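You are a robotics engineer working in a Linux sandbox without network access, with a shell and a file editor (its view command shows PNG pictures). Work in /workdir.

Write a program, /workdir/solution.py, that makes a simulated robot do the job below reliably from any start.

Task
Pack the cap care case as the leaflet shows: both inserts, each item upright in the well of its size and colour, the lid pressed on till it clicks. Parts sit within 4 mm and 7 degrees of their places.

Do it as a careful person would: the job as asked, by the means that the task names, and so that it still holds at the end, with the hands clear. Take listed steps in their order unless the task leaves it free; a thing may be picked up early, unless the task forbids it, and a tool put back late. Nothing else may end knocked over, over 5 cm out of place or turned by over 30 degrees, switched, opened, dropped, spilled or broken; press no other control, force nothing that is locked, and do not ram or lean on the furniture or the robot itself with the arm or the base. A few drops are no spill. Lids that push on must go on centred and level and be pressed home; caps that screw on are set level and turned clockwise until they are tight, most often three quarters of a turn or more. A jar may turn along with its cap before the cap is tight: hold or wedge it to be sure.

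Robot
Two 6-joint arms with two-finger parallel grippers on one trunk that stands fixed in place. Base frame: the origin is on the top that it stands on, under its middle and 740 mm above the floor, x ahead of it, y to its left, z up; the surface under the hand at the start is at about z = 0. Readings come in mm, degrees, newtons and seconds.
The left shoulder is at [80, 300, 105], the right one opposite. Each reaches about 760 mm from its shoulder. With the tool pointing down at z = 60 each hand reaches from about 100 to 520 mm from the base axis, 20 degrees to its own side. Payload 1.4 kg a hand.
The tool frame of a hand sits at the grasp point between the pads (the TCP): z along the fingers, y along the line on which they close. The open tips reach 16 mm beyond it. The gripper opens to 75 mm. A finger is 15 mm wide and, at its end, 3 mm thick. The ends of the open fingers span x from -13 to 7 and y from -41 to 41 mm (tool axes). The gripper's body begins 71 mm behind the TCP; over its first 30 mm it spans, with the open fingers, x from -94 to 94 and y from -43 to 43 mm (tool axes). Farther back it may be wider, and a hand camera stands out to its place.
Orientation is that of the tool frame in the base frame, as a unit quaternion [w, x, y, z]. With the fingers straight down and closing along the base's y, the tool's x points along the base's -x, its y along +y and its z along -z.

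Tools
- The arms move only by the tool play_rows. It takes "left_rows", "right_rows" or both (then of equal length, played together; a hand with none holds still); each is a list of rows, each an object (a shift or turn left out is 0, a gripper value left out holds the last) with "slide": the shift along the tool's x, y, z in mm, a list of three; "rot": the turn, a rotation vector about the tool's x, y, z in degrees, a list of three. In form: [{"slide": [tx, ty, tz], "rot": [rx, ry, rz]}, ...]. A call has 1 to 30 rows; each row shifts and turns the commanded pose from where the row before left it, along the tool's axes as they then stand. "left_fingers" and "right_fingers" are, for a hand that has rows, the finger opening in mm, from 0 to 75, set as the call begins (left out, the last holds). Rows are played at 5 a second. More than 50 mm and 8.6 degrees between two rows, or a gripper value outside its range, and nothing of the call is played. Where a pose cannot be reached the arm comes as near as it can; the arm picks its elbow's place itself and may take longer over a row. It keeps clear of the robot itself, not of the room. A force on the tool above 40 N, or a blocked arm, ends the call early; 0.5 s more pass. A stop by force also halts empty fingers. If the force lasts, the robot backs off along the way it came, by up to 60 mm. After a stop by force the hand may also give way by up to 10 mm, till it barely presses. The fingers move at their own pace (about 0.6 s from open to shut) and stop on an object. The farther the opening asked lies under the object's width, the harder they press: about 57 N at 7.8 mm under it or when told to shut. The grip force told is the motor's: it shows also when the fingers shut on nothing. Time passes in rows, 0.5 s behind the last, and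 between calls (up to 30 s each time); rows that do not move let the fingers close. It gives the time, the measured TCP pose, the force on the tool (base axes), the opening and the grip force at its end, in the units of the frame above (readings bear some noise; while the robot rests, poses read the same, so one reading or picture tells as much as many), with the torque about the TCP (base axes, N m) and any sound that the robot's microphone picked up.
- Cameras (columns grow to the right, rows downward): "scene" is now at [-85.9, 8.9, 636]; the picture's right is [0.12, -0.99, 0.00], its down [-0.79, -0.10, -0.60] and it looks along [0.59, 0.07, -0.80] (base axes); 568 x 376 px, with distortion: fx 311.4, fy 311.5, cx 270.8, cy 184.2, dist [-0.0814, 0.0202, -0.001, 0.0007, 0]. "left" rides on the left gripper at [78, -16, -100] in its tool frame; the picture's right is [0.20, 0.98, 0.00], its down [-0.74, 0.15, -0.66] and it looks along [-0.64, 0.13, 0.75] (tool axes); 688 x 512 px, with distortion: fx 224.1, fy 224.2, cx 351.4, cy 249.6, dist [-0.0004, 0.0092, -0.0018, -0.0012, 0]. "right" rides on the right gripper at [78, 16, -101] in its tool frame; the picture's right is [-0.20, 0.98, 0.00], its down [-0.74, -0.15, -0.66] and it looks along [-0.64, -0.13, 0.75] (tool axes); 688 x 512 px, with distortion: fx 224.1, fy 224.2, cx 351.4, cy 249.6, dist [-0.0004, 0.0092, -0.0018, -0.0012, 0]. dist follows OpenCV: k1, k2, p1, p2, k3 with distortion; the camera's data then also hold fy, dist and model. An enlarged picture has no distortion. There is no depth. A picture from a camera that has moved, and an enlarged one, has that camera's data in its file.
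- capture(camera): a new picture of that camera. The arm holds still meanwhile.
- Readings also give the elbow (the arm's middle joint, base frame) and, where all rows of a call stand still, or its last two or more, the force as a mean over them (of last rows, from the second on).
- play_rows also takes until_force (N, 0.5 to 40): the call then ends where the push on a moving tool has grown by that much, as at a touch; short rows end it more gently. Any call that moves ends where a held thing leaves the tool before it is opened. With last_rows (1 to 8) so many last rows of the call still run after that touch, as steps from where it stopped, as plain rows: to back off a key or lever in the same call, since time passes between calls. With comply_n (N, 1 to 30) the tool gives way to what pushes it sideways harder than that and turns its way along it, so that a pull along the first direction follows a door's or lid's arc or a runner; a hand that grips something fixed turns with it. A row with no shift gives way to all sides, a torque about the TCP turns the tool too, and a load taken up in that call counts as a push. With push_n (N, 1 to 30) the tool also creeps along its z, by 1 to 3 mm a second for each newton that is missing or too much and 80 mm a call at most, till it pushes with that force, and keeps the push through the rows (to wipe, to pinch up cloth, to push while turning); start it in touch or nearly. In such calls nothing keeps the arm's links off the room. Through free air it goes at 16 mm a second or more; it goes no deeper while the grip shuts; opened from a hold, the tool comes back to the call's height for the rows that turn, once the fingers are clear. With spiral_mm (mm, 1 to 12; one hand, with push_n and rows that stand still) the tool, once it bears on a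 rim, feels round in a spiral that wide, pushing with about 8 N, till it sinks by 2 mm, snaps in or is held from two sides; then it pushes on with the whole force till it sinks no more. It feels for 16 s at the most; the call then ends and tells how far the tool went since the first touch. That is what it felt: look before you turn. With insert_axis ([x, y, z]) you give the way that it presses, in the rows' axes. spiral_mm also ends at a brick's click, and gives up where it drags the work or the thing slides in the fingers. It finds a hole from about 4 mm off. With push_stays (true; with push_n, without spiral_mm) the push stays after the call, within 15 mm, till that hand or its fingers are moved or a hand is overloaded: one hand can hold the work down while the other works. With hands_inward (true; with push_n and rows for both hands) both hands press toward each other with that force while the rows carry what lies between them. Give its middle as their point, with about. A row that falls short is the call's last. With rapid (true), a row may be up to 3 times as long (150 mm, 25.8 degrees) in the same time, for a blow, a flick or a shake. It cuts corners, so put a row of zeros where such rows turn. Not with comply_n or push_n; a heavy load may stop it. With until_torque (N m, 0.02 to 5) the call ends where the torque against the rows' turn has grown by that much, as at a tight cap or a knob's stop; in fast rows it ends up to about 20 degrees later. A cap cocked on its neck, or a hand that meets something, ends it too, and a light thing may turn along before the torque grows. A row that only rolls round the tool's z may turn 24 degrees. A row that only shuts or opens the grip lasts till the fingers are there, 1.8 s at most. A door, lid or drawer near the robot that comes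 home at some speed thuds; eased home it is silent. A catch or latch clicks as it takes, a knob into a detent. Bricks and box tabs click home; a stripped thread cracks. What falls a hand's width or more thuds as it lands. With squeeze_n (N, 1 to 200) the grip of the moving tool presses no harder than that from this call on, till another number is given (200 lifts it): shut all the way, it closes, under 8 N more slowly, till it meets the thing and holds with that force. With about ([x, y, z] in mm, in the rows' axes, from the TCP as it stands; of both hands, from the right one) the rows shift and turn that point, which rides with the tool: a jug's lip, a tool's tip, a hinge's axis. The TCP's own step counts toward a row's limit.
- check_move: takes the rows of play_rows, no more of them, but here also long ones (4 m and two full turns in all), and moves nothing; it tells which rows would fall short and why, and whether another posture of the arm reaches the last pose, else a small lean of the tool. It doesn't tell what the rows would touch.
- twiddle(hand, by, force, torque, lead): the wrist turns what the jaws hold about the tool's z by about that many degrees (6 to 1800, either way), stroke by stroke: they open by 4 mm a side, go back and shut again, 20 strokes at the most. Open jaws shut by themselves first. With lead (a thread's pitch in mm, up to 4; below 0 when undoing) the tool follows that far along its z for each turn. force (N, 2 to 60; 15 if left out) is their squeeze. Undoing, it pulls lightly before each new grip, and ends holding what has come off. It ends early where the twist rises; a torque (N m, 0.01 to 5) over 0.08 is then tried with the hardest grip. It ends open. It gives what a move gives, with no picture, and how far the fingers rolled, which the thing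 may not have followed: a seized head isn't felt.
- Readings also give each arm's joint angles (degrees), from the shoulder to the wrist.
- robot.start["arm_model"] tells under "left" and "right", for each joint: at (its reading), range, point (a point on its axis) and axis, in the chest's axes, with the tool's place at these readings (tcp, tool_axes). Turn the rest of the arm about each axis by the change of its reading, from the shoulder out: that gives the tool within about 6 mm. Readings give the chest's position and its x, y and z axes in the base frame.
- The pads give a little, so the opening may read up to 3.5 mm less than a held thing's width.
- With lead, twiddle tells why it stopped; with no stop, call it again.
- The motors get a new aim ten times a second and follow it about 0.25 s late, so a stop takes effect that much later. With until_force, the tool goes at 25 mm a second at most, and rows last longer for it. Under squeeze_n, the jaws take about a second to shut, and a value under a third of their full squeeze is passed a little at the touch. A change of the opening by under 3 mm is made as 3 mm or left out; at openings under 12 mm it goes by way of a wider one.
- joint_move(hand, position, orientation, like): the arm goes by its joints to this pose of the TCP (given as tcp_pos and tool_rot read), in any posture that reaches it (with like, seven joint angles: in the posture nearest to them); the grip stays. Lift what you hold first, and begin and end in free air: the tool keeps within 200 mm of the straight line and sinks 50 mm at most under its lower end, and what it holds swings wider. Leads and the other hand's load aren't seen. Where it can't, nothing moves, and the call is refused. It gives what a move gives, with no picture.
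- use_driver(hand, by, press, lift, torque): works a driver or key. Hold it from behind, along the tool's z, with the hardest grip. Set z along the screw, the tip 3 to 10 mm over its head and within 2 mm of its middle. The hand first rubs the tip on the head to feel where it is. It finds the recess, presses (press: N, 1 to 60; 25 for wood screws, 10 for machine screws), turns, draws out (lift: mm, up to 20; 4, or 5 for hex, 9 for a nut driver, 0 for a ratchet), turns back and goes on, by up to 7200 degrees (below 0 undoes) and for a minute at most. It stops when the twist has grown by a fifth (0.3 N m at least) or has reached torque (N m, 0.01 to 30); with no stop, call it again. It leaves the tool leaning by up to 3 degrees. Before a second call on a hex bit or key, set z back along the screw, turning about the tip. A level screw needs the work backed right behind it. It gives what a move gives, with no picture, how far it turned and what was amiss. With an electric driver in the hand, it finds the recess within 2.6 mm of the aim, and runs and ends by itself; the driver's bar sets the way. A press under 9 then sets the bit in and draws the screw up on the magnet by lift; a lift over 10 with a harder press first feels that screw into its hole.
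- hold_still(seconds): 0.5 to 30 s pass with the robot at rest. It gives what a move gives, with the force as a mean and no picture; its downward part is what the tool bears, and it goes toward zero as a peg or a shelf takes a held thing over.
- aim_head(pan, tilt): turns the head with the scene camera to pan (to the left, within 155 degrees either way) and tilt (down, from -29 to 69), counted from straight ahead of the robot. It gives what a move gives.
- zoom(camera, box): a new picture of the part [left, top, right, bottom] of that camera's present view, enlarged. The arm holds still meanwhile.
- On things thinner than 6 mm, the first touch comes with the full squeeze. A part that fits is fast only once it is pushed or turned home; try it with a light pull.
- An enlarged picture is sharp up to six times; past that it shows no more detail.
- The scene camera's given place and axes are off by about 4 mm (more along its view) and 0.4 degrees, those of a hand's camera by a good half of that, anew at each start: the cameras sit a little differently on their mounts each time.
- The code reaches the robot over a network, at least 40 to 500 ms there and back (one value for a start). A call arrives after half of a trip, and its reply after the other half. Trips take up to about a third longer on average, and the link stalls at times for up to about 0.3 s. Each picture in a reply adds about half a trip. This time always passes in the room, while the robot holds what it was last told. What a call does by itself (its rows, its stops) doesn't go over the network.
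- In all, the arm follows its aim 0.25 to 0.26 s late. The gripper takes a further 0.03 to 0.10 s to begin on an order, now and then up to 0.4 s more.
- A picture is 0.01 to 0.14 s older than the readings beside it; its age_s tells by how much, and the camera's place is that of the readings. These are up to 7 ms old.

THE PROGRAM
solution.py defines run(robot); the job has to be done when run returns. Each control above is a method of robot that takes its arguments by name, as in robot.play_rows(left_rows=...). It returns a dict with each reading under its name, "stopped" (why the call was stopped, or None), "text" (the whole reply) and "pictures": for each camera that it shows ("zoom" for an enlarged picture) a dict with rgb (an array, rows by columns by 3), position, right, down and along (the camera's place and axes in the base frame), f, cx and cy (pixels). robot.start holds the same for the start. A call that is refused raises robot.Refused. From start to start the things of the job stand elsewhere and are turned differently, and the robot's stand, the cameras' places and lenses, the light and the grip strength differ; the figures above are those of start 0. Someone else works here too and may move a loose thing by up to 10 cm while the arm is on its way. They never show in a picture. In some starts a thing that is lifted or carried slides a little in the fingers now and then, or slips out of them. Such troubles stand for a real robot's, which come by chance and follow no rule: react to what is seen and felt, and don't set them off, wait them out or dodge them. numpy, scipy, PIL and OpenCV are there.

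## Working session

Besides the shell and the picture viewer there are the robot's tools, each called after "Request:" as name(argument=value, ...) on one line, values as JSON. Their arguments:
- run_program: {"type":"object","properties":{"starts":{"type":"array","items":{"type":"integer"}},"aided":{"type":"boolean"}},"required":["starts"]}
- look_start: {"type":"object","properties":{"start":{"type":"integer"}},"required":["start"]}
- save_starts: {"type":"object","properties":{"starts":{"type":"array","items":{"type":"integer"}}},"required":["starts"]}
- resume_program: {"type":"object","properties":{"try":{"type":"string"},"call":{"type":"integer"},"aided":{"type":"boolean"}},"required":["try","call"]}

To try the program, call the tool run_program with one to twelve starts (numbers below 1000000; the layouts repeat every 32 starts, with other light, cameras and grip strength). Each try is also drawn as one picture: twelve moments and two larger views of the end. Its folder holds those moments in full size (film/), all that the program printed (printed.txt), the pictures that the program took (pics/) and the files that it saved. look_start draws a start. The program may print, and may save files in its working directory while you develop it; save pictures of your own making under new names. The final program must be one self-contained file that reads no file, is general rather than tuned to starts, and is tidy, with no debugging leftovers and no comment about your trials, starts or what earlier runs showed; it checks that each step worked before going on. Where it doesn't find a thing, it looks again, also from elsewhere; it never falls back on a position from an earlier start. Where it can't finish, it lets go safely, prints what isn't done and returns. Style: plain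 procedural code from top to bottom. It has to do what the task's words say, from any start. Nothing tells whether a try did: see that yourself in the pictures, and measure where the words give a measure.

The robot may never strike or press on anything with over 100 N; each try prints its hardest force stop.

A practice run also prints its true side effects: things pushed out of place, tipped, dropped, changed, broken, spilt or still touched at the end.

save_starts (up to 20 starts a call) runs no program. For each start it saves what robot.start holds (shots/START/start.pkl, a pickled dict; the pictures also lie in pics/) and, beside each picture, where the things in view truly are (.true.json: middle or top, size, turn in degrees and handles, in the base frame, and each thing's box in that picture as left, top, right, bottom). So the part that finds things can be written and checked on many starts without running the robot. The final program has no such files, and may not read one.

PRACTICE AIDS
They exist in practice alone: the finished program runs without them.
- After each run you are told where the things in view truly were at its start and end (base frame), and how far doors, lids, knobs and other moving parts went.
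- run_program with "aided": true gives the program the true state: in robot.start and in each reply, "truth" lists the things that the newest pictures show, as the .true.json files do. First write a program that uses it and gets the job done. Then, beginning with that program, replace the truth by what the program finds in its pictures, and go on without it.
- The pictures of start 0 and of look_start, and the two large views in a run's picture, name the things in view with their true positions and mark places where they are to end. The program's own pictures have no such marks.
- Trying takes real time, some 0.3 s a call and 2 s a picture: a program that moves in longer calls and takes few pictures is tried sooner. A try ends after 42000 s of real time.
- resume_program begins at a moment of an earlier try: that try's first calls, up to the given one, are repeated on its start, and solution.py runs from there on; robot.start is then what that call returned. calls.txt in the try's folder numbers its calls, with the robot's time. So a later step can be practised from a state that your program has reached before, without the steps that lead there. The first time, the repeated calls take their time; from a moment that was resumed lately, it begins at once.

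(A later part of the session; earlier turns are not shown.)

```bash
cd /workdir; cat src/10_base.py src/20_shapes.py src/30_arm.py
```

```text
"""Pack the cap care case: inserts, jars, bottles, rolls and blocks, pens, lid.

Lengths are in mm and angles in degrees; a pose is a 4x4 matrix in the base frame.
"""
import itertools
from types import SimpleNamespace

import cv2
import numpy as np
from scipy.sparse.csgraph import dijkstra
from scipy.spatial import ConvexHull
from scipy.spatial.transform import Rotation

# ---------------------------------------------------------------- poses


def spin(axis, angle):
    """Rotation matrices about axis 0, 1 or 2; the angle may be an array."""
    angle = np.radians(angle)
    i, j = (axis + 1) % 3, (axis + 2) % 3
    rot = np.zeros(np.shape(angle) + (3, 3))
    rot[..., axis, axis] = 1
    rot[..., i, i] = rot[..., j, j] = np.cos(angle)
    rot[..., j, i] = np.sin(angle)
    rot[..., i, j] = -np.sin(angle)
    return rot


def pose(place=(0, 0, 0), rot=np.eye(3)):
    place, rot = np.asarray(place, float), np.asarray(rot, float)
    out = np.zeros(np.broadcast_shapes(place.shape[:-1], rot.shape[:-2]) + (4, 4))
    out[..., :3, :3] = rot
    out[..., :3, 3] = place
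    out[..., 3, 3] = 1
    return out


def standing(x, y, yaw=0.0, z=0.0):
    return pose(np.stack(np.broadcast_arrays(x, y, z), -1), spin(2, yaw))


def inverse(frame):
    rot = np.swapaxes(frame[..., :3, :3], -1, -2)
    return pose(-(rot @ frame[..., :3, 3:])[..., 0], rot)


def carry(frame, points):
    """Points (n by 3) taken through one pose or through each of many."""
    return np.asarray(points, float) @ np.swapaxes(frame[..., :3, :3], -1, -2) + frame[..., None, :3, 3]


def nudge(step):
    """The pose of a shift and a rotation vector (six numbers)."""
    step = np.asarray(step, float)
    rot = Rotation.from_rotvec(step[..., 3:].reshape(-1, 3), degrees=True).as_matrix()
    return pose(step[..., :3], rot.reshape(step.shape[:-1] + (3, 3)))


def step_of(frame):
    return np.concatenate([frame[..., :3, 3], Rotation.from_matrix(frame[..., :3, :3]).as_rotvec(degrees=True)], -1)


def adjoint(frame):
    """Turns a small step in the frame's own axes into the same step in the outer axes."""
    rot = frame[:3, :3]
    out = np.zeros((6, 6))
    out[:3, :3] = out[3:, 3:] = rot
    out[:3, 3:] = np.radians(np.cross(frame[:3, 3], rot.T).T)
    return out


def lifted(frame, height):
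    return pose([0, 0, height]) @ frame


def yaw_of(frame):
    return np.degrees(np.arctan2(frame[..., 1, 0], frame[..., 0, 0]))


def lean_of(frame):
    return np.degrees(np.arccos(np.clip(frame[..., 2, 2], -1, 1)))


def wrap(angle, period=360.0):
    return (angle + period / 2) % period - period / 2


def norm(vector):
    return np.linalg.norm(vector, axis=-1)


def unit(vector):
    return vector / np.maximum(norm(vector), 1e-9)[..., None]


def box_planes(low, high):
    return np.c_[np.vstack([np.eye(3), -np.eye(3)]), np.r_[high, np.negative(low)]]


def moved_planes(frame, planes):
    normals = planes[:, :3] @ frame[:3, :3].T
    return np.c_[normals, planes[:, 3] + normals @ frame[:3, 3]]


# ---------------------------------------------------------------- what the things look like

COLOURS = {
    'wood': (170, 135, 90), 'orange': (225, 115, 48), 'green': (88, 140, 82), 'blue': (75, 108, 170),
    'purple': (130, 80, 150), 'pink': (230, 130, 145), 'yellow': (235, 190, 58), 'teal': (52, 147, 142),
    'black': (52, 50, 48), 'red': (220, 68, 57), 'tan': (210, 170, 112), 'white': (240, 226, 203),
    'cream': (245, 220, 175), 'brown': (128, 85, 54), 'grey': (150, 145, 138), 'slate': (118, 116, 114),
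    'felt': (64, 98, 67), 'navy': (62, 72, 98), 'hole': (30, 16, 8), 'dark': (36, 33, 30), 'rack': (185, 140, 85),
    'steel': (125, 130, 150), 'paper': (185, 165, 140), 'print': (72, 72, 56),
}
SIDE_LIGHT = np.array([0.6, 0.54, 0.48])
UP = np.array([0.0, 0.0, 1.0])
INSERT_TOP, CASE_FLOOR, CASE_TOP, LID_TOP, LID_SEAT, RACK_TOP = 20.0, 6.0, 32.0, 70.0, 18.0, 24.0
BAYS = {'grey insert': -74.5, 'green insert': 74.5}
RIM = 4.2

# name: insert, x and y of the well, half sizes (a radius where the second is 0), colour, form
ITEMS = {
    'balm jar': ('grey insert', 42.1, 61.1, 19, 0, 'purple', 'jar'),
    'paste jar': ('grey insert', 42.1, 0, 19, 0, 'pink', 'jar'),
    'wax jar': ('grey insert', 42.1, -61.1, 19, 0, 'yellow', 'jar'),
    'proofer bottle': ('grey insert', -42.1, 61.1, 15, 0, 'orange', 'bottle'),
    'rinse bottle': ('grey insert', -42.1, 0, 15, 0, 'green', 'bottle'),
    'wash bottle': ('grey insert', -42.1, -61.1, 15, 0, 'blue', 'bottle'),
    'lint refill': ('green insert', 51.5, 61.1, 17, 0, 'white', 'roll'),
    'stain soap': ('green insert', 51.5, 0, 11, 23, 'cream', 'block'),
    'felt brush': ('green insert', 51.5, -61.1, 11, 23, 'brown', 'brush'),
    'sweatband tape': ('green insert', 0.3, 61.1, 20, 0, 'tan', 'roll'),
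    'suede eraser': ('green insert', 0.3, -61.1, 9, 18, 'grey', 'block'),
    'teal fabric pen': ('green insert', -50.5, 68.5, 7, 0, 'teal', 'pen'),
    'purple fabric pen': ('green insert', -50.5, 22.8, 7, 0, 'purple', 'pen'),
    'black fabric pen': ('green insert', -50.5, -22.8, 7, 0, 'black', 'pen'),
    'red fabric pen': ('green insert', -50.5, -68.5, 7, 0, 'red', 'pen'),
}
D = dict(jar_h=44, bot_h=77.5, cap_r=10.3, cap_z=63, cap_rho=1.5, sh_z=57.7, sh_rho=5, lab0=23, lab1=49, bot_r=15.1,
         jar_r=19, jar_rho=2.5, jar_w0=5.1, jar_w1=27, jar_w2=30.6, pen_r=6.9, pen_z=46.2, pen_rho=2,
         hole=10, roll_rho=1.4, block_rho=1.5, br_z=21.3, br_rho=6, br_in=1,
         lip_a=148.6, lip_b=93.75, in_a=147.4, in_b=92.6, base_a=153.8, base_b=98.6, base_z=18.5, div=1.3, div_z=16.2,
         lid_a=152.8, lid_b=97.4, lid_rho=1, lid_z=70.5, h_a=45, h_b=10, h_rho=3.5, rack_a=90, rack_b=20, rack_z=24, ins_z=20,
         ins_a=72, ins_b=92, ins_sx=0, ins_sy=0, g_in=1, g_out=5.2)


def contour(a, b, spacing, inset=0.0):
    """Points and outward normals round a circle (b = 0) or a rectangle, short of its corners by inset."""
    if b == 0:
        turn = np.linspace(0, 2 * np.pi, max(16, round(2 * np.pi * round(a) / spacing)), endpoint=False)
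        normals = np.stack([np.cos(turn), np.sin(turn), 0 * turn], -1)
        return a * normals, normals
    points, normals = [], []
    for side, (out, half) in enumerate([(a, b), (b, a)] * 2):
        count = max(2, round(2 * round(half) / spacing))
        along = ((np.arange(count) + 0.5) / count * 2 - 1) * (half - inset)
        rot = spin(2, 90 * side)
        points.append(np.stack([out + 0 * along, along, 0 * along], -1) @ rot.T)
        normals.append(np.tile(rot[:, 0], (count, 1)))
    return np.vstack(points), np.vstack(normals)


def tone(colour, light=1.0):
    return np.log(np.array(COLOURS[colour], float) * light + 20)


def add_edge(shape, points, face, other, across=None, radius=0.0, colours=None, weight=1.0):
    """An edge between two faces, or a change of colour on one face in the direction across."""
    face, other = np.broadcast_to(face, points.shape), np.broadcast_to(other, points.shape)
    across = unit(face + other) if across is None else np.broadcast_to(across, points.shape)
    along = unit(np.cross(face, across))
    contrast = unit(tone(colours[1]) - tone(colours[0])) if colours else np.zeros(3)
    rest = np.tile([*contrast, radius, weight], (len(points), 1))
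    shape['edges'].append(np.hstack([points, along, across, face, other, rest]))


def add_spots(shape, points, normals, colour):
    normals = np.broadcast_to(normals, points.shape)
    shape['spots'].append(np.hstack([points, normals, tone(colour, np.where(normals[:, 2:] > 0.5, 1.0, SIDE_LIGHT))]))


def add_solid(shape, a, b, low, high, x=0.0, y=0.0):
    """An upright prism as the planes that bound it: a normal and an offset each."""
    sides = 16 if b == 0 else 4
    normals = np.vstack([spin(2, np.arange(sides) * 360 / sides)[:, :, 0], UP, -UP])
    reach = [a] * sides if b == 0 else [a, b, a, b]
    shape['solids'].append(np.c_[normals, normals @ [x, y, 0] + [*reach, high, -low]])


def add_part(shape, a, b, low, high, radius, spacing, foot=True, crease=0.3):
    """A cylinder or box with rounded edges; its foot is left out where it stands on another part."""
    add_solid(shape, a, b, low, high)
    points, normals = contour(a - radius, b and b - radius, spacing, 1.0)
    add_edge(shape, points + (high - radius) * UP, UP, normals, radius=radius, weight=crease)
    if foot:
        add_edge(shape, points + (low + radius) * UP, -UP, normals, radius=radius, weight=crease)
    heights = np.linspace(low + radius + 1, high - radius - 1, max(2, round((high - low) / spacing)))
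    if b == 0:
        shape['flanks'].append((a, heights))
    for sx, sy in itertools.product((-1, 1), (-1, 1)) if b else ():
        corner = np.array([sx * (a - radius), sy * (b - radius), 0])
        add_edge(shape, corner + heights[:, None] * UP, [sx, 0, 0], [0, sy, 0], radius=radius, weight=crease)


def add_band(shape, a, b, heights, colour):
    points, normals = contour(a, b, 9, 3)
    for height in heights:
        add_spots(shape, points + height * UP, normals, colour)


def add_stripe(shape, radius, height, below, above):
    points, normals = contour(radius, 0, 2.5)
    add_edge(shape, points + height * UP, normals, normals, UP, colours=(below, above))


def add_top(shape, a, b, height, colour, spacing=5):
    add_spots(shape, contour(a, b, spacing)[0] + height * UP, UP, colour)


def new_shape(a, b, height, period, patch):
    """period: the turn after which it looks the same; patch: height, half sizes and colour of its top."""
    return dict(a=a, b=b, height=height, period=period, patch=patch, edges=[], flanks=[], spots=[], solids=[], clear=0,
                shrink=1.2, middle=height / 2 * UP, extent=norm([a, b, height / 2]))


def item_shape(a, b, colour, form):
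    height = {'jar': D['jar_h'], 'bottle': D['bot_h'], 'pen': 80, 'roll': 60 if colour == 'white' else 42}.get(form, 44)
    shape = new_shape(a, b, height, 180 if b else 0, (height, a, b, colour))
    if form == 'jar':
        add_part(shape, D['jar_r'], 0, 0, height, D['jar_rho'], 2.5)
        add_top(shape, 13, 0, height, colour)
        add_band(shape, a, 0, (10, 36), colour)
        for level, colours in ((D['jar_w0'], ('white', colour)), (D['jar_w1'], (colour, 'white')), (D['jar_w2'], ('white', colour))):
            add_stripe(shape, a, level, *colours)
    elif form == 'bottle':
        shape['patch'] = (height, 11, 0, colour)
        add_part(shape, D['bot_r'], 0, 0, D['sh_z'], D['sh_rho'], 2.5, foot=False, crease=0)
        points, normals = contour(a - 1.5, 0, 2.5)
        add_edge(shape, points + 1.5 * UP, -UP, normals, radius=1.5, weight=0)
        add_part(shape, D['cap_r'], 0, D['cap_z'], height, D['cap_rho'], 2.5, foot=False)
        add_top(shape, 6, 0, height, colour)
        add_band(shape, 11, 0, (69,), colour)
        add_band(shape, a, 0, (12, 51), colour)
        add_band(shape, a, 0, (25, 43), 'white')
        add_stripe(shape, a, D['lab0'], colour, 'white')
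        add_stripe(shape, a, D['lab1'], 'white', colour)
    elif form == 'pen':
        add_part(shape, D['pen_r'], 0, 0, height, D['pen_rho'], 2.0, crease=0)
        add_top(shape, 2, 0, height, colour)
        add_band(shape, a, 0, (56, 70), colour)
        add_band(shape, a, 0, (12, 30, 40), 'white')
        add_stripe(shape, a, D['pen_z'], 'white', colour)
    elif form == 'roll':
        shape['patch'] = (height, 9, 0, 'hole')
        add_part(shape, a, 0, 0, height, D['roll_rho'], 2.5)
        points, normals = contour(D['hole'], 0, 2.0)
        add_edge(shape, points + height * UP, UP, UP, normals, colours=('hole', colour))
        add_top(shape, 5, 0, height, 'hole')
        add_top(shape, a / 2 + 5.5, 0, height, colour, 4)
        add_band(shape, a, 0, (15, height - 12), colour)
    elif form == 'block':
        add_part(shape, a, b, 0, height, D['block_rho'], 2.5, crease=0.5)
        add_top(shape, a / 2, b - 5, height, colour)
        add_band(shape, a, b, (12, 38), colour)
    else:
        shape['shrink'] = 2.0
        add_part(shape, a, b, D['br_z'], height, D['br_rho'], 2.5, foot=False, crease=0)
        add_part(shape, a - D['br_in'], b - D['br_in'], 0, D['br_z'], 2.0, 4.0, crease=0)
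        add_top(shape, a / 2, b - 6, height, colour)
        add_band(shape, a, b, (33,), colour)
        add_band(shape, a - 1, b - 1, (10,), 'dark')
    return shape


def insert_shape(name, body):
    top = D['ins_z']
    shape = new_shape(72, 92, 42, 360, (top, 72, 92, body))
    add_part(shape, D['ins_a'], D['ins_b'], 0, top, 0.0, 9.0)
    add_solid(shape, 6, 16, top, 42)
    for insert, x, y, a, b, colour, _ in ITEMS.values():
        if insert != name:
            continue
        x, y = x * (1 + D['ins_sx'] / 50), y * (1 + D['ins_sy'] / 60)
        for grow, colours in ((D['g_in'], ('dark', colour)), (D['g_out'], (colour, body))):
            points, normals = contour(a + grow, b and b + grow, 4.0, 1.0)
            inside = np.abs(points[:, 0] + x) < 71
            add_edge(shape, points[inside] + [x, y, top], UP, UP, normals[inside], colours=colours)
        points = contour(a + 1 + RIM / 2, b and b + 1 + RIM / 2, 10)[0]
        add_spots(shape, points + [x, y, top], UP, colour)
    for x, y in itertools.product((-20, -68), range(-80, 81, 16)):
        add_spots(shape, np.array([[x + 3.0 * (x > -30 and body == 'slate') - 12 * (x > -30 and body == 'felt'), y, top]]), UP, body)
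    return shape


def case_shape():
    """A base with a ledge for the lid, a tapering lip with a bright top, and a rib between the bays."""
    shape = new_shape(154, 99, CASE_TOP, 180, (CASE_TOP / 2, 154, 99, 'navy'))
    shape['shrink'] = 0.9
    lip_a, lip_b, in_a, in_b, base_z = (D[k] for k in ('lip_a', 'lip_b', 'in_a', 'in_b', 'base_z'))
    for sign in (-1, 1):
        add_solid(shape, 1.5, 95.7, 0, CASE_TOP, x=sign * 149)
        add_solid(shape, 150.5, 1.5, 0, CASE_TOP, y=sign * 94.2)
        add_solid(shape, 3.25, 99, 0, base_z, x=sign * 150.75)
        add_solid(shape, 154, 3.15, 0, base_z, y=sign * 95.85)
    add_solid(shape, D['div'], in_b, 0, D['div_z'])
    points, normals = contour(D['base_a'], D['base_b'], 7, 8)
    add_edge(shape, points, -UP, normals, weight=0)
    add_edge(shape, points + base_z * UP, UP, normals, weight=0.3)
    points, normals = contour(lip_a, lip_b, 6, 5)
    taper = unit(normals + 0.65 * UP)
    add_edge(shape, points - 0.45 * normals + CASE_TOP * UP, UP, UP, normals, colours=('navy', 'steel'), weight=0.7)
    add_edge(shape, points + 0.45 * normals + CASE_TOP * UP, taper, taper, normals, colours=('steel', 'navy'), weight=0.7)
    add_edge(shape, points + 0.45 * normals + CASE_TOP * UP, UP, taper, weight=0)
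    add_edge(shape, points + 1.9 * normals + (CASE_TOP - 2.3) * UP, taper, normals, weight=0)
    points, normals = contour(in_a, in_b, 9, 6)
    add_edge(shape, points + CASE_FLOOR * UP, UP, UP, normals, weight=0.3)
    points, normals = contour(D['div'], 90, 7)
    sides = normals[:, 0] ** 2 > 0.5
    add_edge(shape, points[sides] + D['div_z'] * UP, UP, normals[sides], weight=0)
    for x in (-120, -75, -30, 30, 75, 120):
        add_spots(shape, np.array([[x, y, CASE_FLOOR] for y in (-70, -25, 25, 70)], float), UP, 'navy')
    return shape


def lid_shape():
    shape = new_shape(154, 99, 94, 180, (94, 45, 10, 'navy'))
    shape['clear'] = 1
    add_part(shape, D['lid_a'], D['lid_b'], 0, D['lid_z'], D['lid_rho'], 6.0, crease=0.5)
    add_part(shape, D['h_a'], D['h_b'], D['lid_z'], 94, D['h_rho'], 2.5, crease=0)
    add_top(shape, 34, 3, 94, 'navy')
    add_band(shape, D['h_a'], D['h_b'], (86,), 'navy')
    return shape


def rack_shape():
    shape = new_shape(90, 20, RACK_TOP, 180, None)
    add_part(shape, D['rack_a'], D['rack_b'], 0, D['rack_z'], 0.0, 5.0, crease=1.0)
    add_top(shape, 85, 15, RACK_TOP, 'rack', 15)
    return shape


def leaflet_shape():
    """A board that leans back; its own origin lies under the dark picture at its lower right."""
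    board = pose([-23.5, 100, 0], spin(1, -60))
    shape = new_shape(130, 310, 257, 360, (40, 22, 52, 'print'))
    face = board[:3, 2]
    shape['solids'].append(moved_planes(board, box_planes((-3, -210, -12), (297, 210, 0))))
    points, normals = contour(148.5, 210, 12, 4)
    low = points[:, 0] < 0
    add_edge(shape, carry(board, points[low] + [148.5, 0, 0]), face, face, normals[low] @ board[:3, :3].T, weight=0.5)
    points, normals = contour(34.2, 53.5, 5, 2)
    add_edge(shape, carry(board, points + [46.3, -101, 0]), face, face, normals @ board[:3, :3].T, colours=('print', 'paper'))
    for x, y in itertools.product((25, 47, 69), (-140, -115, -85, -60)):
        add_spots(shape, carry(board, [[x, y, 0]]), UP, 'print')
    for x, y in itertools.product((20, 45, 70), (-185, -25, 25, 180)):
        add_spots(shape, carry(board, [[x, y, 0]]), UP, 'paper')
    return shape


def make_shapes():
    shapes = {name: item_shape(*row[3:]) for name, row in ITEMS.items()}
    shapes.update({'grey insert': insert_shape('grey insert', 'slate'), 'green insert': insert_shape('green insert', 'felt'),
                   'care case': case_shape(), 'case lid': lid_shape(), 'pen rack': rack_shape(), 'leaflet': leaflet_shape()})
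    for shape in shapes.values():
        shape['edges'], shape['spots'] = np.vstack(shape['edges']), np.vstack(shape['spots'])
    return shapes


SHAPES = make_shapes()


# ---------------------------------------------------------------- the arms

HANDS = {'left': -1, 'right': 1}
LOW = np.array([-148.0, -88, 2, -88, 2, -118])
HIGH = np.array([173.0, 118, 175, 88, 178, 118])
WRIST_TO_TCP = np.array([44.0, 0.0, 166.3])
DOWN = np.diag([-1.0, 1.0, -1.0])
UPPER_ARM, FOREARM, FOREARM_CRANK = 264.0, np.hypot(245, 60), np.arctan2(60, 245)


def arm_base(hand):
    return np.array([60.0, -300.0 * HANDS[hand], 105.0])


def links(hand, joints):
    """The poses of the five links and of the tool, for one set of joint angles or for many."""
    side, q = HANDS[hand], np.moveaxis(np.asarray(joints, float), -1, 0)
    turret = pose(arm_base(hand), spin(2, side * q[0]))
    upper = turret @ pose([20, 0, 0], spin(1, q[1]))
    fore = upper @ pose([0, 0, UPPER_ARM], spin(1, q[2] - 90))
    wrist = fore @ pose([245, 0, 60], spin(1, q[3] - 90))
    neck = wrist @ pose([0, 0, -74], DOWN @ spin(0, side * (q[4] - 90)))
    return turret, upper, fore, wrist, neck, neck @ pose(rot=spin(2, side * q[5])) @ pose(WRIST_TO_TCP)


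def tool_of(hand, joints):
    return links(hand, joints)[-1]


def joints_of(hand, tool):
    """The joint angles for tool poses; out of reach, the elbow's angle falls under its limit."""
    side, rot = HANDS[hand], tool[..., :3, :3]
    centre = tool[..., :3, 3] - rot @ WRIST_TO_TCP - arm_base(hand)
    swing = np.degrees(np.arctan2(centre[..., 1], centre[..., 0]))
    rot = spin(2, -swing) @ rot
    lean = np.degrees(np.arcsin(np.clip(-rot[..., 1, 2], -1, 1)))
    pitch = np.degrees(np.arctan2(-rot[..., 0, 2], -rot[..., 2, 2]))
    rest = np.swapaxes(spin(1, pitch) @ DOWN @ spin(0, lean), -1, -2) @ rot
    out = norm(centre[..., :2]) - 20 + 74 * np.sin(np.radians(pitch))
    up = centre[..., 2] + 74 * np.cos(np.radians(pitch))
    cosine = (out ** 2 + up ** 2 - UPPER_ARM ** 2 - FOREARM ** 2) / (2 * UPPER_ARM * FOREARM)
    bend = np.arccos(np.clip(cosine, -1, 1))
    shoulder = np.degrees(np.arctan2(out, up) - np.arctan2(FOREARM * np.sin(bend), UPPER_ARM + FOREARM * np.cos(bend)))
    elbow = np.degrees(bend + FOREARM_CRANK)
    return np.stack([side * swing, shoulder, np.where(cosine > 1, -100 * cosine, elbow),
                     wrap(pitch + 180 - shoulder - elbow), 90 + side * lean, side * yaw_of(rest)], -1)


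def slack(joints):
    """How many degrees the joints stay short of their limits and the elbow short of straight."""
    return np.minimum(joints - np.maximum(LOW, [-148, -88, 24, -88, 12, -118]), np.minimum(HIGH, [173, 118, 175, 88, 168, 118]) - joints).min(-1)


def grip_turn(yaw, tilt):
    """The tool's axes: fingers down and closing across yaw, then tilted toward yaw about the line they close on."""
    return spin(2, yaw) @ spin(1, -np.asarray(tilt, float)) @ DOWN


def tool_read(reply, hand):
    w, x, y, z = reply[hand + '_tool_rot']
    return pose(reply[hand + '_tcp_pos'], Rotation.from_quat([x, y, z, w]).as_matrix())


def joint_line(hand, start, goal, length=40.0, angle=7.0):
    """Joint angles from start to goal, in steps that move the tool by that length and angle at most."""
    tools = tool_of(hand, np.linspace(start, goal, 25))
    steps = step_of(inverse(tools[:-1]) @ tools[1:])
    count = 24 * max(norm(steps[:, :3]).max() / length, norm(steps[:, 3:]).max() / angle)
    return np.linspace(start, goal, int(count) + 2)[1:]


def gravity(hand, joints):
    """The torque (N m) that the arm's own weight puts on joints 2 to 5."""
    turret, upper, fore, wrist, neck, tool = links(hand, joints)
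    pivots = [frame[..., :3, 3] for frame in (upper, fore, wrist, neck)]
    centres = [(a + b) / 2 for a, b in zip(pivots, pivots[1:])] + [carry(tool, [[-38, 0, -90]])[..., 0, :]]
    axes = [turret[..., :3, 1]] * 3 + [HANDS[hand] * neck[..., :3, 0]]
    torques = []
    for j in range(4):
        lever = sum(mass * (centre - pivots[j]) for mass, centre in zip((1.4, 1.0, 0.8, 0.6)[j:], centres[j:]))
        torques.append(0.00981 * (lever[..., 0] * axes[j][..., 1] - lever[..., 1] * axes[j][..., 0]))
    return np.stack(torques, -1)


def ball_row(start, end, radius, count):
    return np.c_[np.linspace(start, end, count), np.full(count, radius)]


# The finger from tip to root: z in the tool's axes, x of its back edge, thickness. Its front edge is at x = 7.
FINGER = np.array([[16, -9, 3], [6, -13, 4], [-4, -19, 6], [-12, -25, 7.5], [-20, -32, 9], [-30, -42, 12],
                   [-40, -52, 16], [-50, -68, 21], [-60, -95, 26], [-72, -95, 30]], float)
FINGER_POINTS = np.array([(x, y, z) for z, back, thick in FINGER for y in (0, thick)
                          for x in np.linspace(back, 7, int((7 - back) / (9 if z > -35 else 14)) + 2)])
FINGER_PLANES = np.unique(ConvexHull(FINGER_POINTS).equations.round(4), axis=0) * [1, 1, 1, -1]
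PALM_BALLS = np.vstack([ball_row((-85, y, -85), (-4, y, -85), 15, 6) for y in (-36, -12, 12, 36)]
                       + [ball_row((-44, 0, -166), (-44, 0, -115), 34, 3)])
LINK_BALLS = [np.zeros((0, 4)), ball_row((0, 0, 120), (0, 0, 264), 42, 5), ball_row((30, 0, 50), (245, 0, 60), 40, 7),
              ball_row((0, 0, -35), (0, 0, -74), 42, 2), np.zeros((0, 4))]
LINK_BOXES = [(0, box_planes((-34, -34, -105), (34, 34, -35))), (0, box_planes((-20, -42, -40), (50, 42, 30))),
              (1, box_planes((-22, -28, 0), (22, 28, 240))), (2, box_planes((-40, -40, -32), (32, 40, 60))),
              (2, box_planes((0, -25, 38), (275, 25, 85))), (3, box_planes((-35, -35, -105), (35, 35, 0))),
              (4, box_planes((-30, -30, 0), (30, 30, 70)))]
TURRETS = [box_planes(arm_base(hand) - (55, 55, 105), arm_base(hand) + 55) for hand in HANDS]
STAND = [box_planes((-45, -45, 0), (45, 45, 60)), box_planes((-120, -25, 0), (10, 25, 200)),
         box_planes((22, 198, -5), (98, 402, 8)), box_planes((22, -402, -5), (98, -198, 8))]


def hand_balls(hand, opening):
    """The gripper and its camera as balls (x, y, z, radius) in the tool's axes."""
    finger = np.c_[FINGER_POINTS + [0, opening / 2, 0], np.zeros(len(FINGER_POINTS))]
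    lens = (84, 16 * HANDS[hand], -107)
    return np.vstack([finger, finger * [1, -1, 1, 1], PALM_BALLS, [[*lens, 21]], ball_row((-10, 0, -150), lens, 9, 7)])


def hand_solids(opening):
    """The fingers and the palm as solids in the tool's axes."""
    finger = FINGER_PLANES + np.outer(FINGER_PLANES[:, 1], [0, 0, 0, opening / 2])
    half = max(50, opening / 2 + 30)
    return [finger, finger * [1, -1, 1, 1], box_planes((-100, -half, -101), (11, half, -70))]
```

```bash
cd /workdir; cat src/40_vision.py src/45_belief.py
```

```text
# ---------------------------------------------------------------- matching a thing to a picture


def pixels(view, points):
    """Where points, given in the camera's axes, appear in the picture."""
    depth = np.maximum(points[..., 2], 1.0)
    x, y = np.clip(points[..., 0] / depth, -2.5, 2.5), np.clip(points[..., 1] / depth, -2.5, 2.5)
    if 'dist' in view:
        k1, k2, p1, p2 = view['dist'][:4]
        r2 = x * x + y * y
        swell = 1 + k1 * r2 + k2 * r2 * r2
        x, y = x * swell + 2 * p1 * x * y + p2 * (r2 + 2 * x * x), y * swell + p1 * (r2 + 2 * y * y) + 2 * p2 * x * y
    return np.stack([view['cx'] + view['f'] * x, view['cy'] + view.get('fy', view['f']) * y], -1)


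def probe(image, places):
    """The image's values at places between its pixels."""
    count = places.size // 2
    flat = np.zeros((count // 256 + 1, 256, 2), np.float32)
    flat.reshape(-1, 2)[:count] = places.reshape(-1, 2)
    values = cv2.remap(image, flat, None, cv2.INTER_LINEAR).reshape((-1,) + image.shape[2:])
    return values[:count].reshape(places.shape[:-1] + image.shape[2:])


def blurred(view, blur):
    """The picture's tones (log of the colour, balanced on the table's wood), smoothed by so many pixels."""
    if blur not in view['tones']:
        view['tones'][blur] = np.log(cv2.GaussianBlur(view['image'], (0, 0), blur) + 20)
    return view['tones'][blur]


def hidden(points, eye, solids, shrink=0.4):
    """Whether the line of sight to each point passes through one of the solids."""
    out = np.zeros(len(points), bool)
    for planes in solids:
        start = points @ planes[:, :3].T - planes[:, 3] + shrink
        slope = (eye - points) @ planes[:, :3].T
        cross = -start / np.where(np.abs(slope) < 1e-9, 1e-9, slope)
        enter = np.where(slope <= -1e-9, cross, 0).max(1, initial=0)
        leave = np.where(slope > -1e-9, cross, 1).min(1, initial=1)
        out |= enter < leave
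    return out


def features(view, shape, seen, blockers):
    """The edge points and colour spots of a shape that show when its pose in the camera's axes is seen."""
    back = inverse(seen)
    eye, table = back[:3, 3], shape['edges']
    core, along, across, face, other, contrast = (table[:, i:i + 3] for i in range(0, 18, 3))
    sight = unit(eye - core)
    first, second = (face * sight).sum(1), (other * sight).sum(1)
    outline = (first > 0) != (second > 0)
    sideways = unit(np.cross(along, sight))
    sideways *= np.sign((sideways * across).sum(1))[:, None]
    across = np.where(outline[:, None], sideways, across)
    flat = (face * other).sum(1) > 0.9
    weight = np.where(outline, 1.0, table[:, 19]) * (np.maximum(first, second) > np.where(flat, 0.25, 0.0))
    rows = [np.c_[core + across * table[:, 18:19], along, across, contrast, weight, outline]]
    for radius, heights in shape['flanks']:
        swing = np.degrees(np.arccos(min(1.0, radius / max(norm(eye[:2]), 1e-6))))
        for sign in (-1, 1):
            normal = spin(2, sign * swing) @ unit(eye * [1, 1, 0])
            rest = np.tile([*UP, *normal, 0, 0, 0, 1, 1], (len(heights), 1))
            rows.append(np.c_[radius * normal + heights[:, None] * UP, rest])
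    edges = np.vstack(rows)
    edges = np.c_[edges, np.arange(len(edges))][edges[:, 12] > 0]
    spots = shape['spots']
    spots = spots[(unit(eye - spots[:, :3]) * spots[:, 3:6]).sum(1) > 0.3]
    solids = [moved_planes(back, planes) for planes in blockers]
    found, total = [], 0
    for table in (edges, spots):
        table = table[~hidden(table[:, :3], eye, shape['solids'][shape['clear']:], shape['shrink'])]
        total = total or max(len(table), 1)
        points = carry(seen, table[:, :3])
        free = (probe(view['free'], pixels(view, points)) > 0.99) & (points[:, 2] > 20)
        found.append(table[free & ~hidden(table[:, :3], eye, solids, -0.5)])
    edges, spots = found
    places = pixels(view, carry(seen, edges[:, :3]))
    run = pixels(view, carry(seen, edges[:, :3] + 0.1 * edges[:, 3:6])) - places
    normals = unit(run[:, ::-1] * [1, -1])
    away = pixels(view, carry(seen, edges[:, :3] + 0.1 * edges[:, 6:9])) - places
    normals *= np.sign((normals * away).sum(1))[:, None]
    return dict(points=edges[:, :3], across=edges[:, 6:9], contrast=edges[:, 9:12], weight=edges[:, 12],
                outline=edges[:, 13], index=edges[:, 14].astype(int), places=places, normals=normals, spots=spots, share=len(edges) / total)


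def likeness(tones, wanted, side=False):
    """From 0 to 1: how well tones fit the wanted ones, allowing for shade and gloss."""
    gap = tones - wanted
    light = gap.mean(-1)
    gap = gap - light[..., None]
    hue = wanted - wanted.mean(-1, keepdims=True)
    strength = norm(hue)
    fade = (gap * unit(hue)).sum(-1)
    off = np.maximum((gap * gap).sum(-1) - fade ** 2, 0)
    miss = (off / (0.085 + 0.1 * strength) ** 2 + (fade / (0.11 + 0.28 * strength)) ** 2
            + (light / (0.4 + 0.12 * side)) ** 2)
    return np.exp(-0.5 * miss)


def strength_of(change, contrast):
    """How strongly a change of tone looks like the edge: along its contrast where that is known."""
    return np.where(norm(contrast) > 0, (change * contrast).sum(-1), norm(change))


def match(view, marks, poses, blur):
    """A smooth score for each of many poses."""
    tones = blurred(view, blur)
    pick = slice(None, None, 1 + len(marks['points']) // 160)
    places = pixels(view, carry(poses, marks['points'][pick]))
    step = 1.2 * blur * marks['normals'][pick]
    change = strength_of(probe(tones, places + step) - probe(tones, places - step), marks['contrast'][pick])
    weight = marks['weight'][pick] * (probe(view['free'], places) > 0.99)
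    score = (change / (np.abs(change) + 0.15) * weight).sum(1) / marks['weight'][pick].sum()
    return score + 0.5 * colour_fit(view, marks, poses, blur)


def colour_fit(view, marks, poses, blur):
    spots = marks['spots'][::1 + len(marks['spots']) // 80]
    if not len(spots):
        return 0.0
    tones = probe(blurred(view, min(blur, 1.4)), pixels(view, carry(poses, spots[:, :3])))
    return likeness(tones, spots[:, 6:], spots[:, 5] < 0.5).mean(-1)


def find_edges(view, marks, reach):
    """For each edge point: how far along its normal the picture's edge lies, and how sure that is."""
    offsets = np.arange(-reach - 1.0, reach + 1.01, 0.5)
    line = marks['places'][:, None] + offsets[:, None] * marks['normals'][:, None]
    side = marks['normals'][:, None, ::-1] * [1, -1]
    profile = sum(probe(view['smooth'], line + k * side) for k in (-1, 0, 1)) / 3
    change = (profile[:, 2:] - profile[:, :-2]) / (profile.mean(1, keepdims=True) + 20)
    strength = strength_of(change, marks['contrast'][:, None])
    offsets = offsets[1:-1]
    peak = (strength[:, 1:-1] >= strength[:, :-2]) & (strength[:, 1:-1] > strength[:, 2:])
    best = np.argmax(strength[:, 1:-1] * peak * np.exp(-(offsets[1:-1] / reach) ** 2), 1) + 1
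    rows = np.arange(len(best))
    before, top, after = strength[rows, best - 1], strength[rows, best], strength[rows, best + 1]
    good = peak[rows, best - 1] & (top > 0.012)
    shift = offsets[best] + good * 0.25 * (before - after) / np.minimum(before - 2 * top + after, -1e-9)
    return shift, good * top ** 2 / (top ** 2 + 0.035 ** 2)


def slopes(view, marks, seen):
    """How each edge point moves along its normal with a step of the pose, or as the outline swells."""
    shifted = np.concatenate([carry(seen @ nudge(0.01 * np.eye(6)), marks['points']),
                              carry(seen, marks['points'] + 0.01 * marks['across'] * marks['outline'][:, None])[None]])
    return ((pixels(view, shifted) - marks['places']) * marks['normals']).sum(-1).T / 0.01


def locate(view, name, guess, spread, blockers=()):
    """Fit a thing's pose in the camera's axes, from a guess whose steps have the covariance spread.

    Gives the pose, the information matrix of the picture alone and a quality from 0 to 1, or None.
    """
    shape, seen = SHAPES[name], guess
    marks = features(view, shape, seen, blockers)
    if len(marks['points']) < 12:
        return None
    root = np.linalg.cholesky(spread + 1e-8 * np.eye(6))
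    doubt = np.percentile(norm(slopes(view, marks, seen)[:, :6] @ root), 80)
    random = np.random.default_rng(0)
    steps, width = np.zeros((1, 6)), 1.2
    while doubt * width > 1.0:
        count = 900 if len(steps) == 1 and doubt > 5 else 240
        steps = np.vstack([steps, steps[np.arange(count) % len(steps)] + width * random.normal(size=(count, 6))])
        blur = 2.8 if doubt * width > 8 else 1.4 if doubt * width > 2.5 else 0.8
        score = match(view, marks, guess @ nudge(steps @ root.T), blur) - 0.002 * (steps ** 2).sum(1)
        steps, width = steps[np.argsort(-score)[:5]], width * 0.45
        seen = guess @ nudge(root @ steps[0])
    prior = np.zeros((7, 7))
    prior[:6, :6] = np.linalg.inv(spread + 1e-8 * np.eye(6))
    prior[6, 6] = 1 / (0.08 + 0.2 * seen[2, 3] / view['f']) ** 2
    for reach in (4.0, 3.0, 2.0, 2.0):
        marks = features(view, shape, seen, blockers)
        if len(marks['points']) < 12:
            return None
        shift, sure = find_edges(view, marks, reach)
        slope = slopes(view, marks, seen)
        so_far, step = np.append(step_of(inverse(guess) @ seen), 0), np.zeros(7)
        for tight in (reach, reach / 2, reach / 2.5, reach / 2.5):
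            miss = shift - slope @ step
            weight = sure * marks['weight'] / (1 + (miss / tight) ** 2) ** 2
            weight = weight / (0.4 ** 2 * (1 + weight.sum() / 40))
            information = slope.T @ (slope * weight[:, None])
            step = np.linalg.solve(information + prior, slope.T @ (weight * shift) - prior @ so_far)
        evidence, start = slope.T @ (weight * shift), seen
        seen = seen @ nudge(step[:6])
    swell = information[:6, 6] / (information[6, 6] + prior[6, 6])
    met = sure * np.exp(-0.5 * (miss / (0.7 + 0.15 * view['f'] / seen[2, 3])) ** 2)
    spans = [np.linalg.det(marks['normals'].T @ (marks['normals'] * (marks['weight'] * part)[:, None])) for part in (met, 1)]
    support = np.sqrt(max(spans[0], 0) / (spans[1] + 1))
    colour = float(colour_fit(view, marks, seen, 0.8))
    return dict(seen=seen, start=start, information=information[:6, :6] - np.outer(swell, information[6, :6]),
                evidence=evidence[:6] - swell * evidence[6], support=support, colour=colour, share=marks['share'],
                quality=support * colour ** 0.5, marks=marks, miss=miss, shift=shift, weight=weight, slope=slope)


# ---------------------------------------------------------------- where everything is
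#
# One Kalman filter holds the errors of the cameras' seats, of the arms' readings and of each thing's pose.
# An arm has: offsets of six joints, sag of four, the seat of its base, play at the tool, the seat of its camera.

PLAY = np.array([0.9, 0.9, 0.7, 0.18, 0.18, 0.18])
ARM_DOUBT = np.r_[1.5, 2, 2, 2.5, 2.5, 2.5, 0.15, 0.15, 0.5, 0.5, 4, 4, 3, 0.3, 0.3, 0.5, PLAY, 1.5, 1.5, 2, 0.2, 0.2, 0.2]
SCENE_DOUBT = np.array([3, 3, 5, 0.35, 0.35, 0.35])
HEAD, HEAD_CAMERA = np.array([-160.0, 0.0, 694.0]), pose([91, 0, 25], [[0, 0, 1], [-1, 0, 0], [0, -1, 0]])
SIZES = {'scene': 6, 'left': 28, 'right': 28, **{name: 6 for name in SHAPES}}
SLOTS = {name: slice(end - SIZES[name], end) for name, end in zip(SIZES, itertools.accumulate(SIZES.values()))}
STATES = sum(SIZES.values())


def picture_pose(picture):
    axes = np.array([picture['right'], picture['down'], picture['along']], float).T
    return pose(picture['position'], Rotation.from_matrix(axes).as_matrix())


def new_job(robot):
    """All that the program keeps: readings, commands, and what it believes about the table."""
    start = robot.start
    doubt = np.r_[SCENE_DOUBT, ARM_DOUBT, ARM_DOUBT, np.zeros(6 * len(SHAPES))]
    job = SimpleNamespace(robot=robot, reply=start, errors=np.zeros(STATES), cov=np.diag(doubt ** 2), frames={}, parents={},
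                          lenses=start['pictures'], aims={}, joints={}, mounts={}, gains={}, openings={}, walls=[], packed=[], mishaps=[], last_seen={})
    for hand in HANDS:
        job.aims[hand] = tool_read(start, hand)
        job.joints[hand] = joints_of(hand, job.aims[hand])
        job.mounts[hand] = inverse(job.aims[hand]) @ picture_pose(start['pictures'][hand])
        job.openings[hand] = start[hand + '_opening']
    return job


def base_seat(hand, errors):
    return pose(arm_base(hand)) @ nudge(errors[..., 10:16]) @ pose(-arm_base(hand))


def true_links(job, hand, joints, errors=None):
    """Where the links and the tool truly are when the joints read so."""
    errors = job.errors[SLOTS[hand]] if errors is None else errors
    bent = joints + errors[..., :6]
    bent[..., 1:5] += errors[..., 6:10] * gravity(hand, joints)
    seat = base_seat(hand, errors)
    frames = [seat @ frame for frame in links(hand, bent)]
    return frames[:-1] + [frames[-1] @ nudge(errors[..., 16:22])]


def true_tool(job, hand):
    return true_links(job, hand, job.joints[hand])[-1]


def joints_for(job, hand, tools):
    """What the joints have to read for the tool truly to stand at these poses."""
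    errors = job.errors[SLOTS[hand]]
    bent = joints_of(hand, inverse(base_seat(hand, errors)) @ tools @ inverse(nudge(errors[16:22])))
    joints = bent - errors[:6]
    joints[..., 1:5] -= errors[6:10] * gravity(hand, joints)
    return joints


def whereabouts(job, name):
    """The pose of a thing or of a hand's camera, and how it steps in its own axes with each error."""
    if name is None:
        return np.eye(4), np.zeros((6, STATES))
    errors = job.errors[SLOTS[name]]
    if name in HANDS:
        trials = errors + 0.01 * np.eye(29, 28, -1)
        frames = true_links(job, name, job.joints[name], trials)[-1] @ job.mounts[name] @ nudge(trials[:, 22:])
        slope = np.zeros((6, STATES))
        slope[:, SLOTS[name]] = step_of(inverse(frames[0]) @ frames[1:]).T / 0.01
        return frames[0], slope
    parent, slope = whereabouts(job, job.parents[name])
    frame = job.frames[name] @ nudge(errors)
    slope = adjoint(inverse(frame)) @ slope
    slope[:, SLOTS[name]] += np.eye(6)
    return parent @ frame, slope


def where(job, name):
    if name is None:
        return np.eye(4)
    if name in HANDS:
        return true_tool(job, name) @ job.mounts[name] @ nudge(job.errors[SLOTS[name]][22:])
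    return where(job, job.parents[name]) @ job.frames[name] @ nudge(job.errors[SLOTS[name]])


def camera_of(job, view):
    if view['camera'] in HANDS:
        return whereabouts(job, view['camera'])
    slope = np.zeros((6, STATES))
    slope[:, SLOTS['scene']] = np.eye(6)
    return view['pose'] @ nudge(job.errors[SLOTS['scene']]), slope


def sighting(job, view, name):
    """A thing's expected pose in the camera's axes, and how that steps with each error."""
    (camera, camera_slope), (frame, slope) = camera_of(job, view), whereabouts(job, name)
    seen = inverse(camera) @ frame
    return seen, slope - adjoint(inverse(seen)) @ camera_slope


def doubt_of(frame, shift, turn, height=0.15, lean=0.05):
    """The covariance, in a thing's own axes, of shifts and turns on the table and of small ones off it."""
    both = np.kron(np.eye(2), frame[:3, :3])
    return both.T @ np.diag([shift, shift, height, lean, lean, turn]) ** 2 @ both


def believe(job, name, frame, spread, parent=None):
    """Start afresh on a thing: its pose in the base frame, how doubtful that is, and what it rides on."""
    slot = SLOTS[name]
    job.frames[name], job.parents[name] = inverse(where(job, parent)) @ frame, parent
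    job.errors[slot] = job.cov[slot, :] = job.cov[:, slot] = 0
    job.cov[slot, slot] = spread


def hand_over(job, name, parent):
    """Let a thing ride on another parent from now on; all that is known of it stays."""
    (frame, slope), (base, base_slope) = whereabouts(job, name), whereabouts(job, parent)
    local, change = inverse(base) @ frame, np.eye(STATES)
    change[SLOTS[name]] = slope - adjoint(inverse(local)) @ base_slope
    job.cov = change @ job.cov @ change.T
    job.frames[name], job.parents[name], job.errors[SLOTS[name]] = local, parent, 0


def loosen(job, name, spread):
    job.cov[SLOTS[name], SLOTS[name]] += spread


def insist(job, slope, miss, doubt):
    """Take into the filter that some measures, which step so with the errors, are greater by so much."""
    gain = job.cov @ slope.T @ np.linalg.inv(slope @ job.cov @ slope.T + np.diag(np.square(doubt)))
    job.errors = job.errors + gain @ miss
    job.cov = job.cov - gain @ slope @ job.cov


def turn_round(job, name):
    """Give a thing's own axes half a turn; all that is known of it stays."""
    slot, half = SLOTS[name], standing(0, 0, 180)
    signs = np.ones(STATES)
    signs[slot] = (-1, -1, 1, -1, -1, 1)
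    job.frames[name] = job.frames[name] @ half
    job.errors, job.cov = job.errors * signs, job.cov * np.outer(signs, signs)


def note_joints(job, hand, tool):
    """Take a new reading; the farther the arm went, the less of its play is still known."""
    joints = joints_of(hand, tool)
    keep = np.exp(-np.abs(joints - job.joints[hand]).sum() / 6)
    play = np.arange(STATES)[SLOTS[hand]][16:22]
    job.joints[hand] = joints
    job.errors[play] *= keep
    job.cov[play, :] *= keep
    job.cov[:, play] *= keep
    job.cov[play, play] += (1 - keep ** 2) * PLAY ** 2


def arm_solids(job, hand, lens=True):
    frames = true_links(job, hand, job.joints[hand])
    parts = hand_solids(job.openings[hand]) + lens * [box_planes((64, -34, -126), (102, 34, -88))]
    return [moved_planes(frames[link], box) for link, box in LINK_BOXES] + [moved_planes(frames[-1], part) for part in parts]


def blockers_of(job, view, name, seen):
    """The solids, in the camera's axes, that may hide a part of a thing seen so."""
    back = inverse(camera_of(job, view)[0])
    if 'robot' not in view:
        view['robot'] = [moved_planes(back, planes) for planes in view['arms']]
    solids = list(view['robot'])
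    middle = carry(seen, [SHAPES[name]['middle']])[0]
    for other in job.frames:
        if other == name or other == 'case lid':
            continue
        frame, shape = back @ where(job, other), SHAPES[other]
        centre = carry(frame, [shape['middle']])[0]
        nearest = middle * np.clip(centre @ middle / (middle @ middle), 0, 1)
        if norm(centre - nearest) < shape['extent'] + SHAPES[name]['extent']:
            solids += [moved_planes(frame, planes) for planes in shape['solids']]
    return solids


def measure(job, view, name, loose=0.0):
    """Fit a thing to a picture near where it is expected; loose is the covariance of a chance displacement."""
    guess, slope = sighting(job, view, name)
    spread = slope @ job.cov @ slope.T + loose + np.diag([0.3, 0.3, 0.3, 0.1, 0.1, 0.1]) ** 2
    return locate(view, name, guess, spread, blockers_of(job, view, name, guess))


def learn(job, view, name, fit, loose=0.0):
    """Take a fit into the filter. Where it contradicts the filter, the thing is taken to have been displaced."""
    turn = np.degrees(0.15 / SHAPES[name]['extent'])
    floor = np.linalg.inv(np.eye(6) + fit['information'] @ np.diag([0.12, 0.12, 0.12, turn, turn, turn]) ** 2)
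    information, evidence = floor @ fit['information'], floor @ fit['evidence']
    guess, slope = sighting(job, view, name)
    gap = step_of(inverse(guess) @ fit['seen'])
    surprise = gap @ np.linalg.solve(np.eye(6) + information @ slope @ job.cov @ slope.T, information @ gap)
    if surprise > 22:
        loosen(job, name, loose)
    before = job.errors.copy()
    for _ in range(2):
        guess, slope = sighting(job, view, name)
        gain = job.cov @ slope.T @ np.linalg.inv(np.eye(6) + information @ slope @ job.cov @ slope.T)
        miss = step_of(inverse(guess) @ fit['start']) + slope @ (job.errors - before)
        job.errors = before + gain @ (evidence + information @ miss)
    job.cov -= gain @ information @ slope @ job.cov
    job.cov = (job.cov + job.cov.T) / 2
    return surprise


def table_grid(step, centre=None, radius=None):
    """Points on the table within the robot's reach, or round a centre."""
    low, high = ((-50, -900), (740, 900)) if centre is None else (centre[:2] - radius, centre[:2] + radius)
    x, y = np.meshgrid(np.arange(low[0], high[0], step), np.arange(low[1], high[1], step), indexing='ij')
    return np.stack([x, y, 0 * x], -1)


def solids_of(job, names):
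    return [moved_planes(where(job, name), planes) for name in names for planes in SHAPES[name]['solids']]


def shown(job, view, points):
    """Where points of the base frame appear in a view, and whether they lie within it."""
    local = carry(inverse(camera_of(job, view)[0]), points)
    places = pixels(view, local)
    return places, (probe(view['free'], places) > 0.99) & (local[..., 2] > 20)


def bare_points(job, view, points):
    """Which of these points of the table a view shows with nothing known in the way, and where."""
    places, inside = shown(job, view, points)
    solids = view['arms'] + job.walls + solids_of(job, job.frames)
    if 'care case' in job.frames:
        solids.append(moved_planes(where(job, 'care case'), box_planes((-153, -98, 0), (153, 98, 18))))
    inside[inside] = ~hidden(points[inside] + UP, camera_of(job, view)[0][:3, 3], solids, -4)
    return places, inside


def wood_gains(job, view):
    """The factors, pixel by pixel, that bring the table's wood to its standard colour; the last ones where none shows."""
    points = table_grid(11).reshape(-1, 3)
    points = points[(points[:, 0] > 0) & (np.abs(points[:, 1]) < 830)]
    places, bare = bare_points(job, view, points)
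    tones = np.log(probe(view['rgb'], places[bare]) + 5.0)
    warmth = tones[:, 0] - tones[:, 2]
    wood = (warmth > 0.25) & (warmth < 1.2) & (np.abs(tones[:, 0] - tones[:, 1] - 0.38 * warmth) < 0.15)
    if wood.sum() < 40:
        return job.gains.get(view['camera'], 1.0)
    wood &= np.abs(warmth - np.percentile(warmth[wood], 70)) < 0.15
    usual = np.median(tones[wood], 0)
    job.gains[view['camera']] = np.array(COLOURS['wood']) / (np.exp(usual) - 5)
    rows, columns = view['rgb'].shape[:2]
    cells = np.stack(np.meshgrid(np.linspace(0, columns, 16), np.linspace(0, rows, 12)), -1)
    reach = 55 * view['f'] / norm(points[bare][wood] - view['pose'][:3, 3])
    weights = np.exp(-0.5 * (norm(cells[:, :, None] - places[bare][wood]) / reach) ** 2)
    shade = weights @ np.clip((tones[wood] - usual).mean(1), -0.7, 0.4) / (weights.sum(-1) + 1)
    return job.gains[view['camera']] * cv2.resize(np.exp(-0.8 * shade), (columns, rows))[..., None]


def view_of(job, camera, picture):
    """A picture made ready for matching."""
    view = {key: picture[key] for key in ('f', 'fy', 'cx', 'cy', 'dist', 'rgb') if key in picture}
    view.update(camera=camera, pose=picture_pose(picture), tones={})
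    if camera in HANDS:
        note_joints(job, camera, view['pose'] @ inverse(job.mounts[camera]))
    view['free'] = np.pad(np.ones(np.subtract(picture['rgb'].shape[:2], 6), np.float32), 3)
    view['arms'] = arm_solids(job, 'left', camera != 'left') + arm_solids(job, 'right', camera != 'right') + STAND
    view['image'] = (picture['rgb'] * wood_gains(job, view)).astype(np.float32)
    view['smooth'] = cv2.GaussianBlur(view['image'], (0, 0), 0.7)
    return view


def look_all(job, camera):
    return view_of(job, camera, job.robot.capture(camera=camera)['pictures'][camera])


def enlarge(job, camera, place, power):
    """A view of the camera's picture round a place in it, enlarged so many times."""
    size = np.array(job.lenses[camera]['rgb'].shape[1::-1], float)
    half = size / 2 / np.clip(power, 1.02, 6)
    middle = np.clip(place, half, size - half)
    reply = job.robot.zoom(camera=camera, box=[*(middle - half).tolist(), *(middle + half).tolist()])
    return view_of(job, camera, reply['pictures']['zoom'])


def look(job, camera, point, radius):
    """A view that shows so many mm round a point; the head turns to it."""
    lens = job.lenses[camera]
    if camera in HANDS:
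        frame = where(job, camera)
    else:
        toward = point - HEAD
        pan = np.degrees(np.arctan2(toward[1], toward[0]))
        tilt = min(68.0, np.degrees(np.arctan2(-toward[2], norm(toward[:2]))) + 2)
        job.robot.aim_head(pan=float(pan), tilt=float(tilt))
        frame = pose(HEAD, spin(2, pan) @ spin(1, tilt)) @ HEAD_CAMERA
    local = carry(inverse(frame), [point])[0]
    return enlarge(job, camera, pixels(lens, local), len(lens['rgb']) / 2 * local[2] / (lens['f'] * radius))
```

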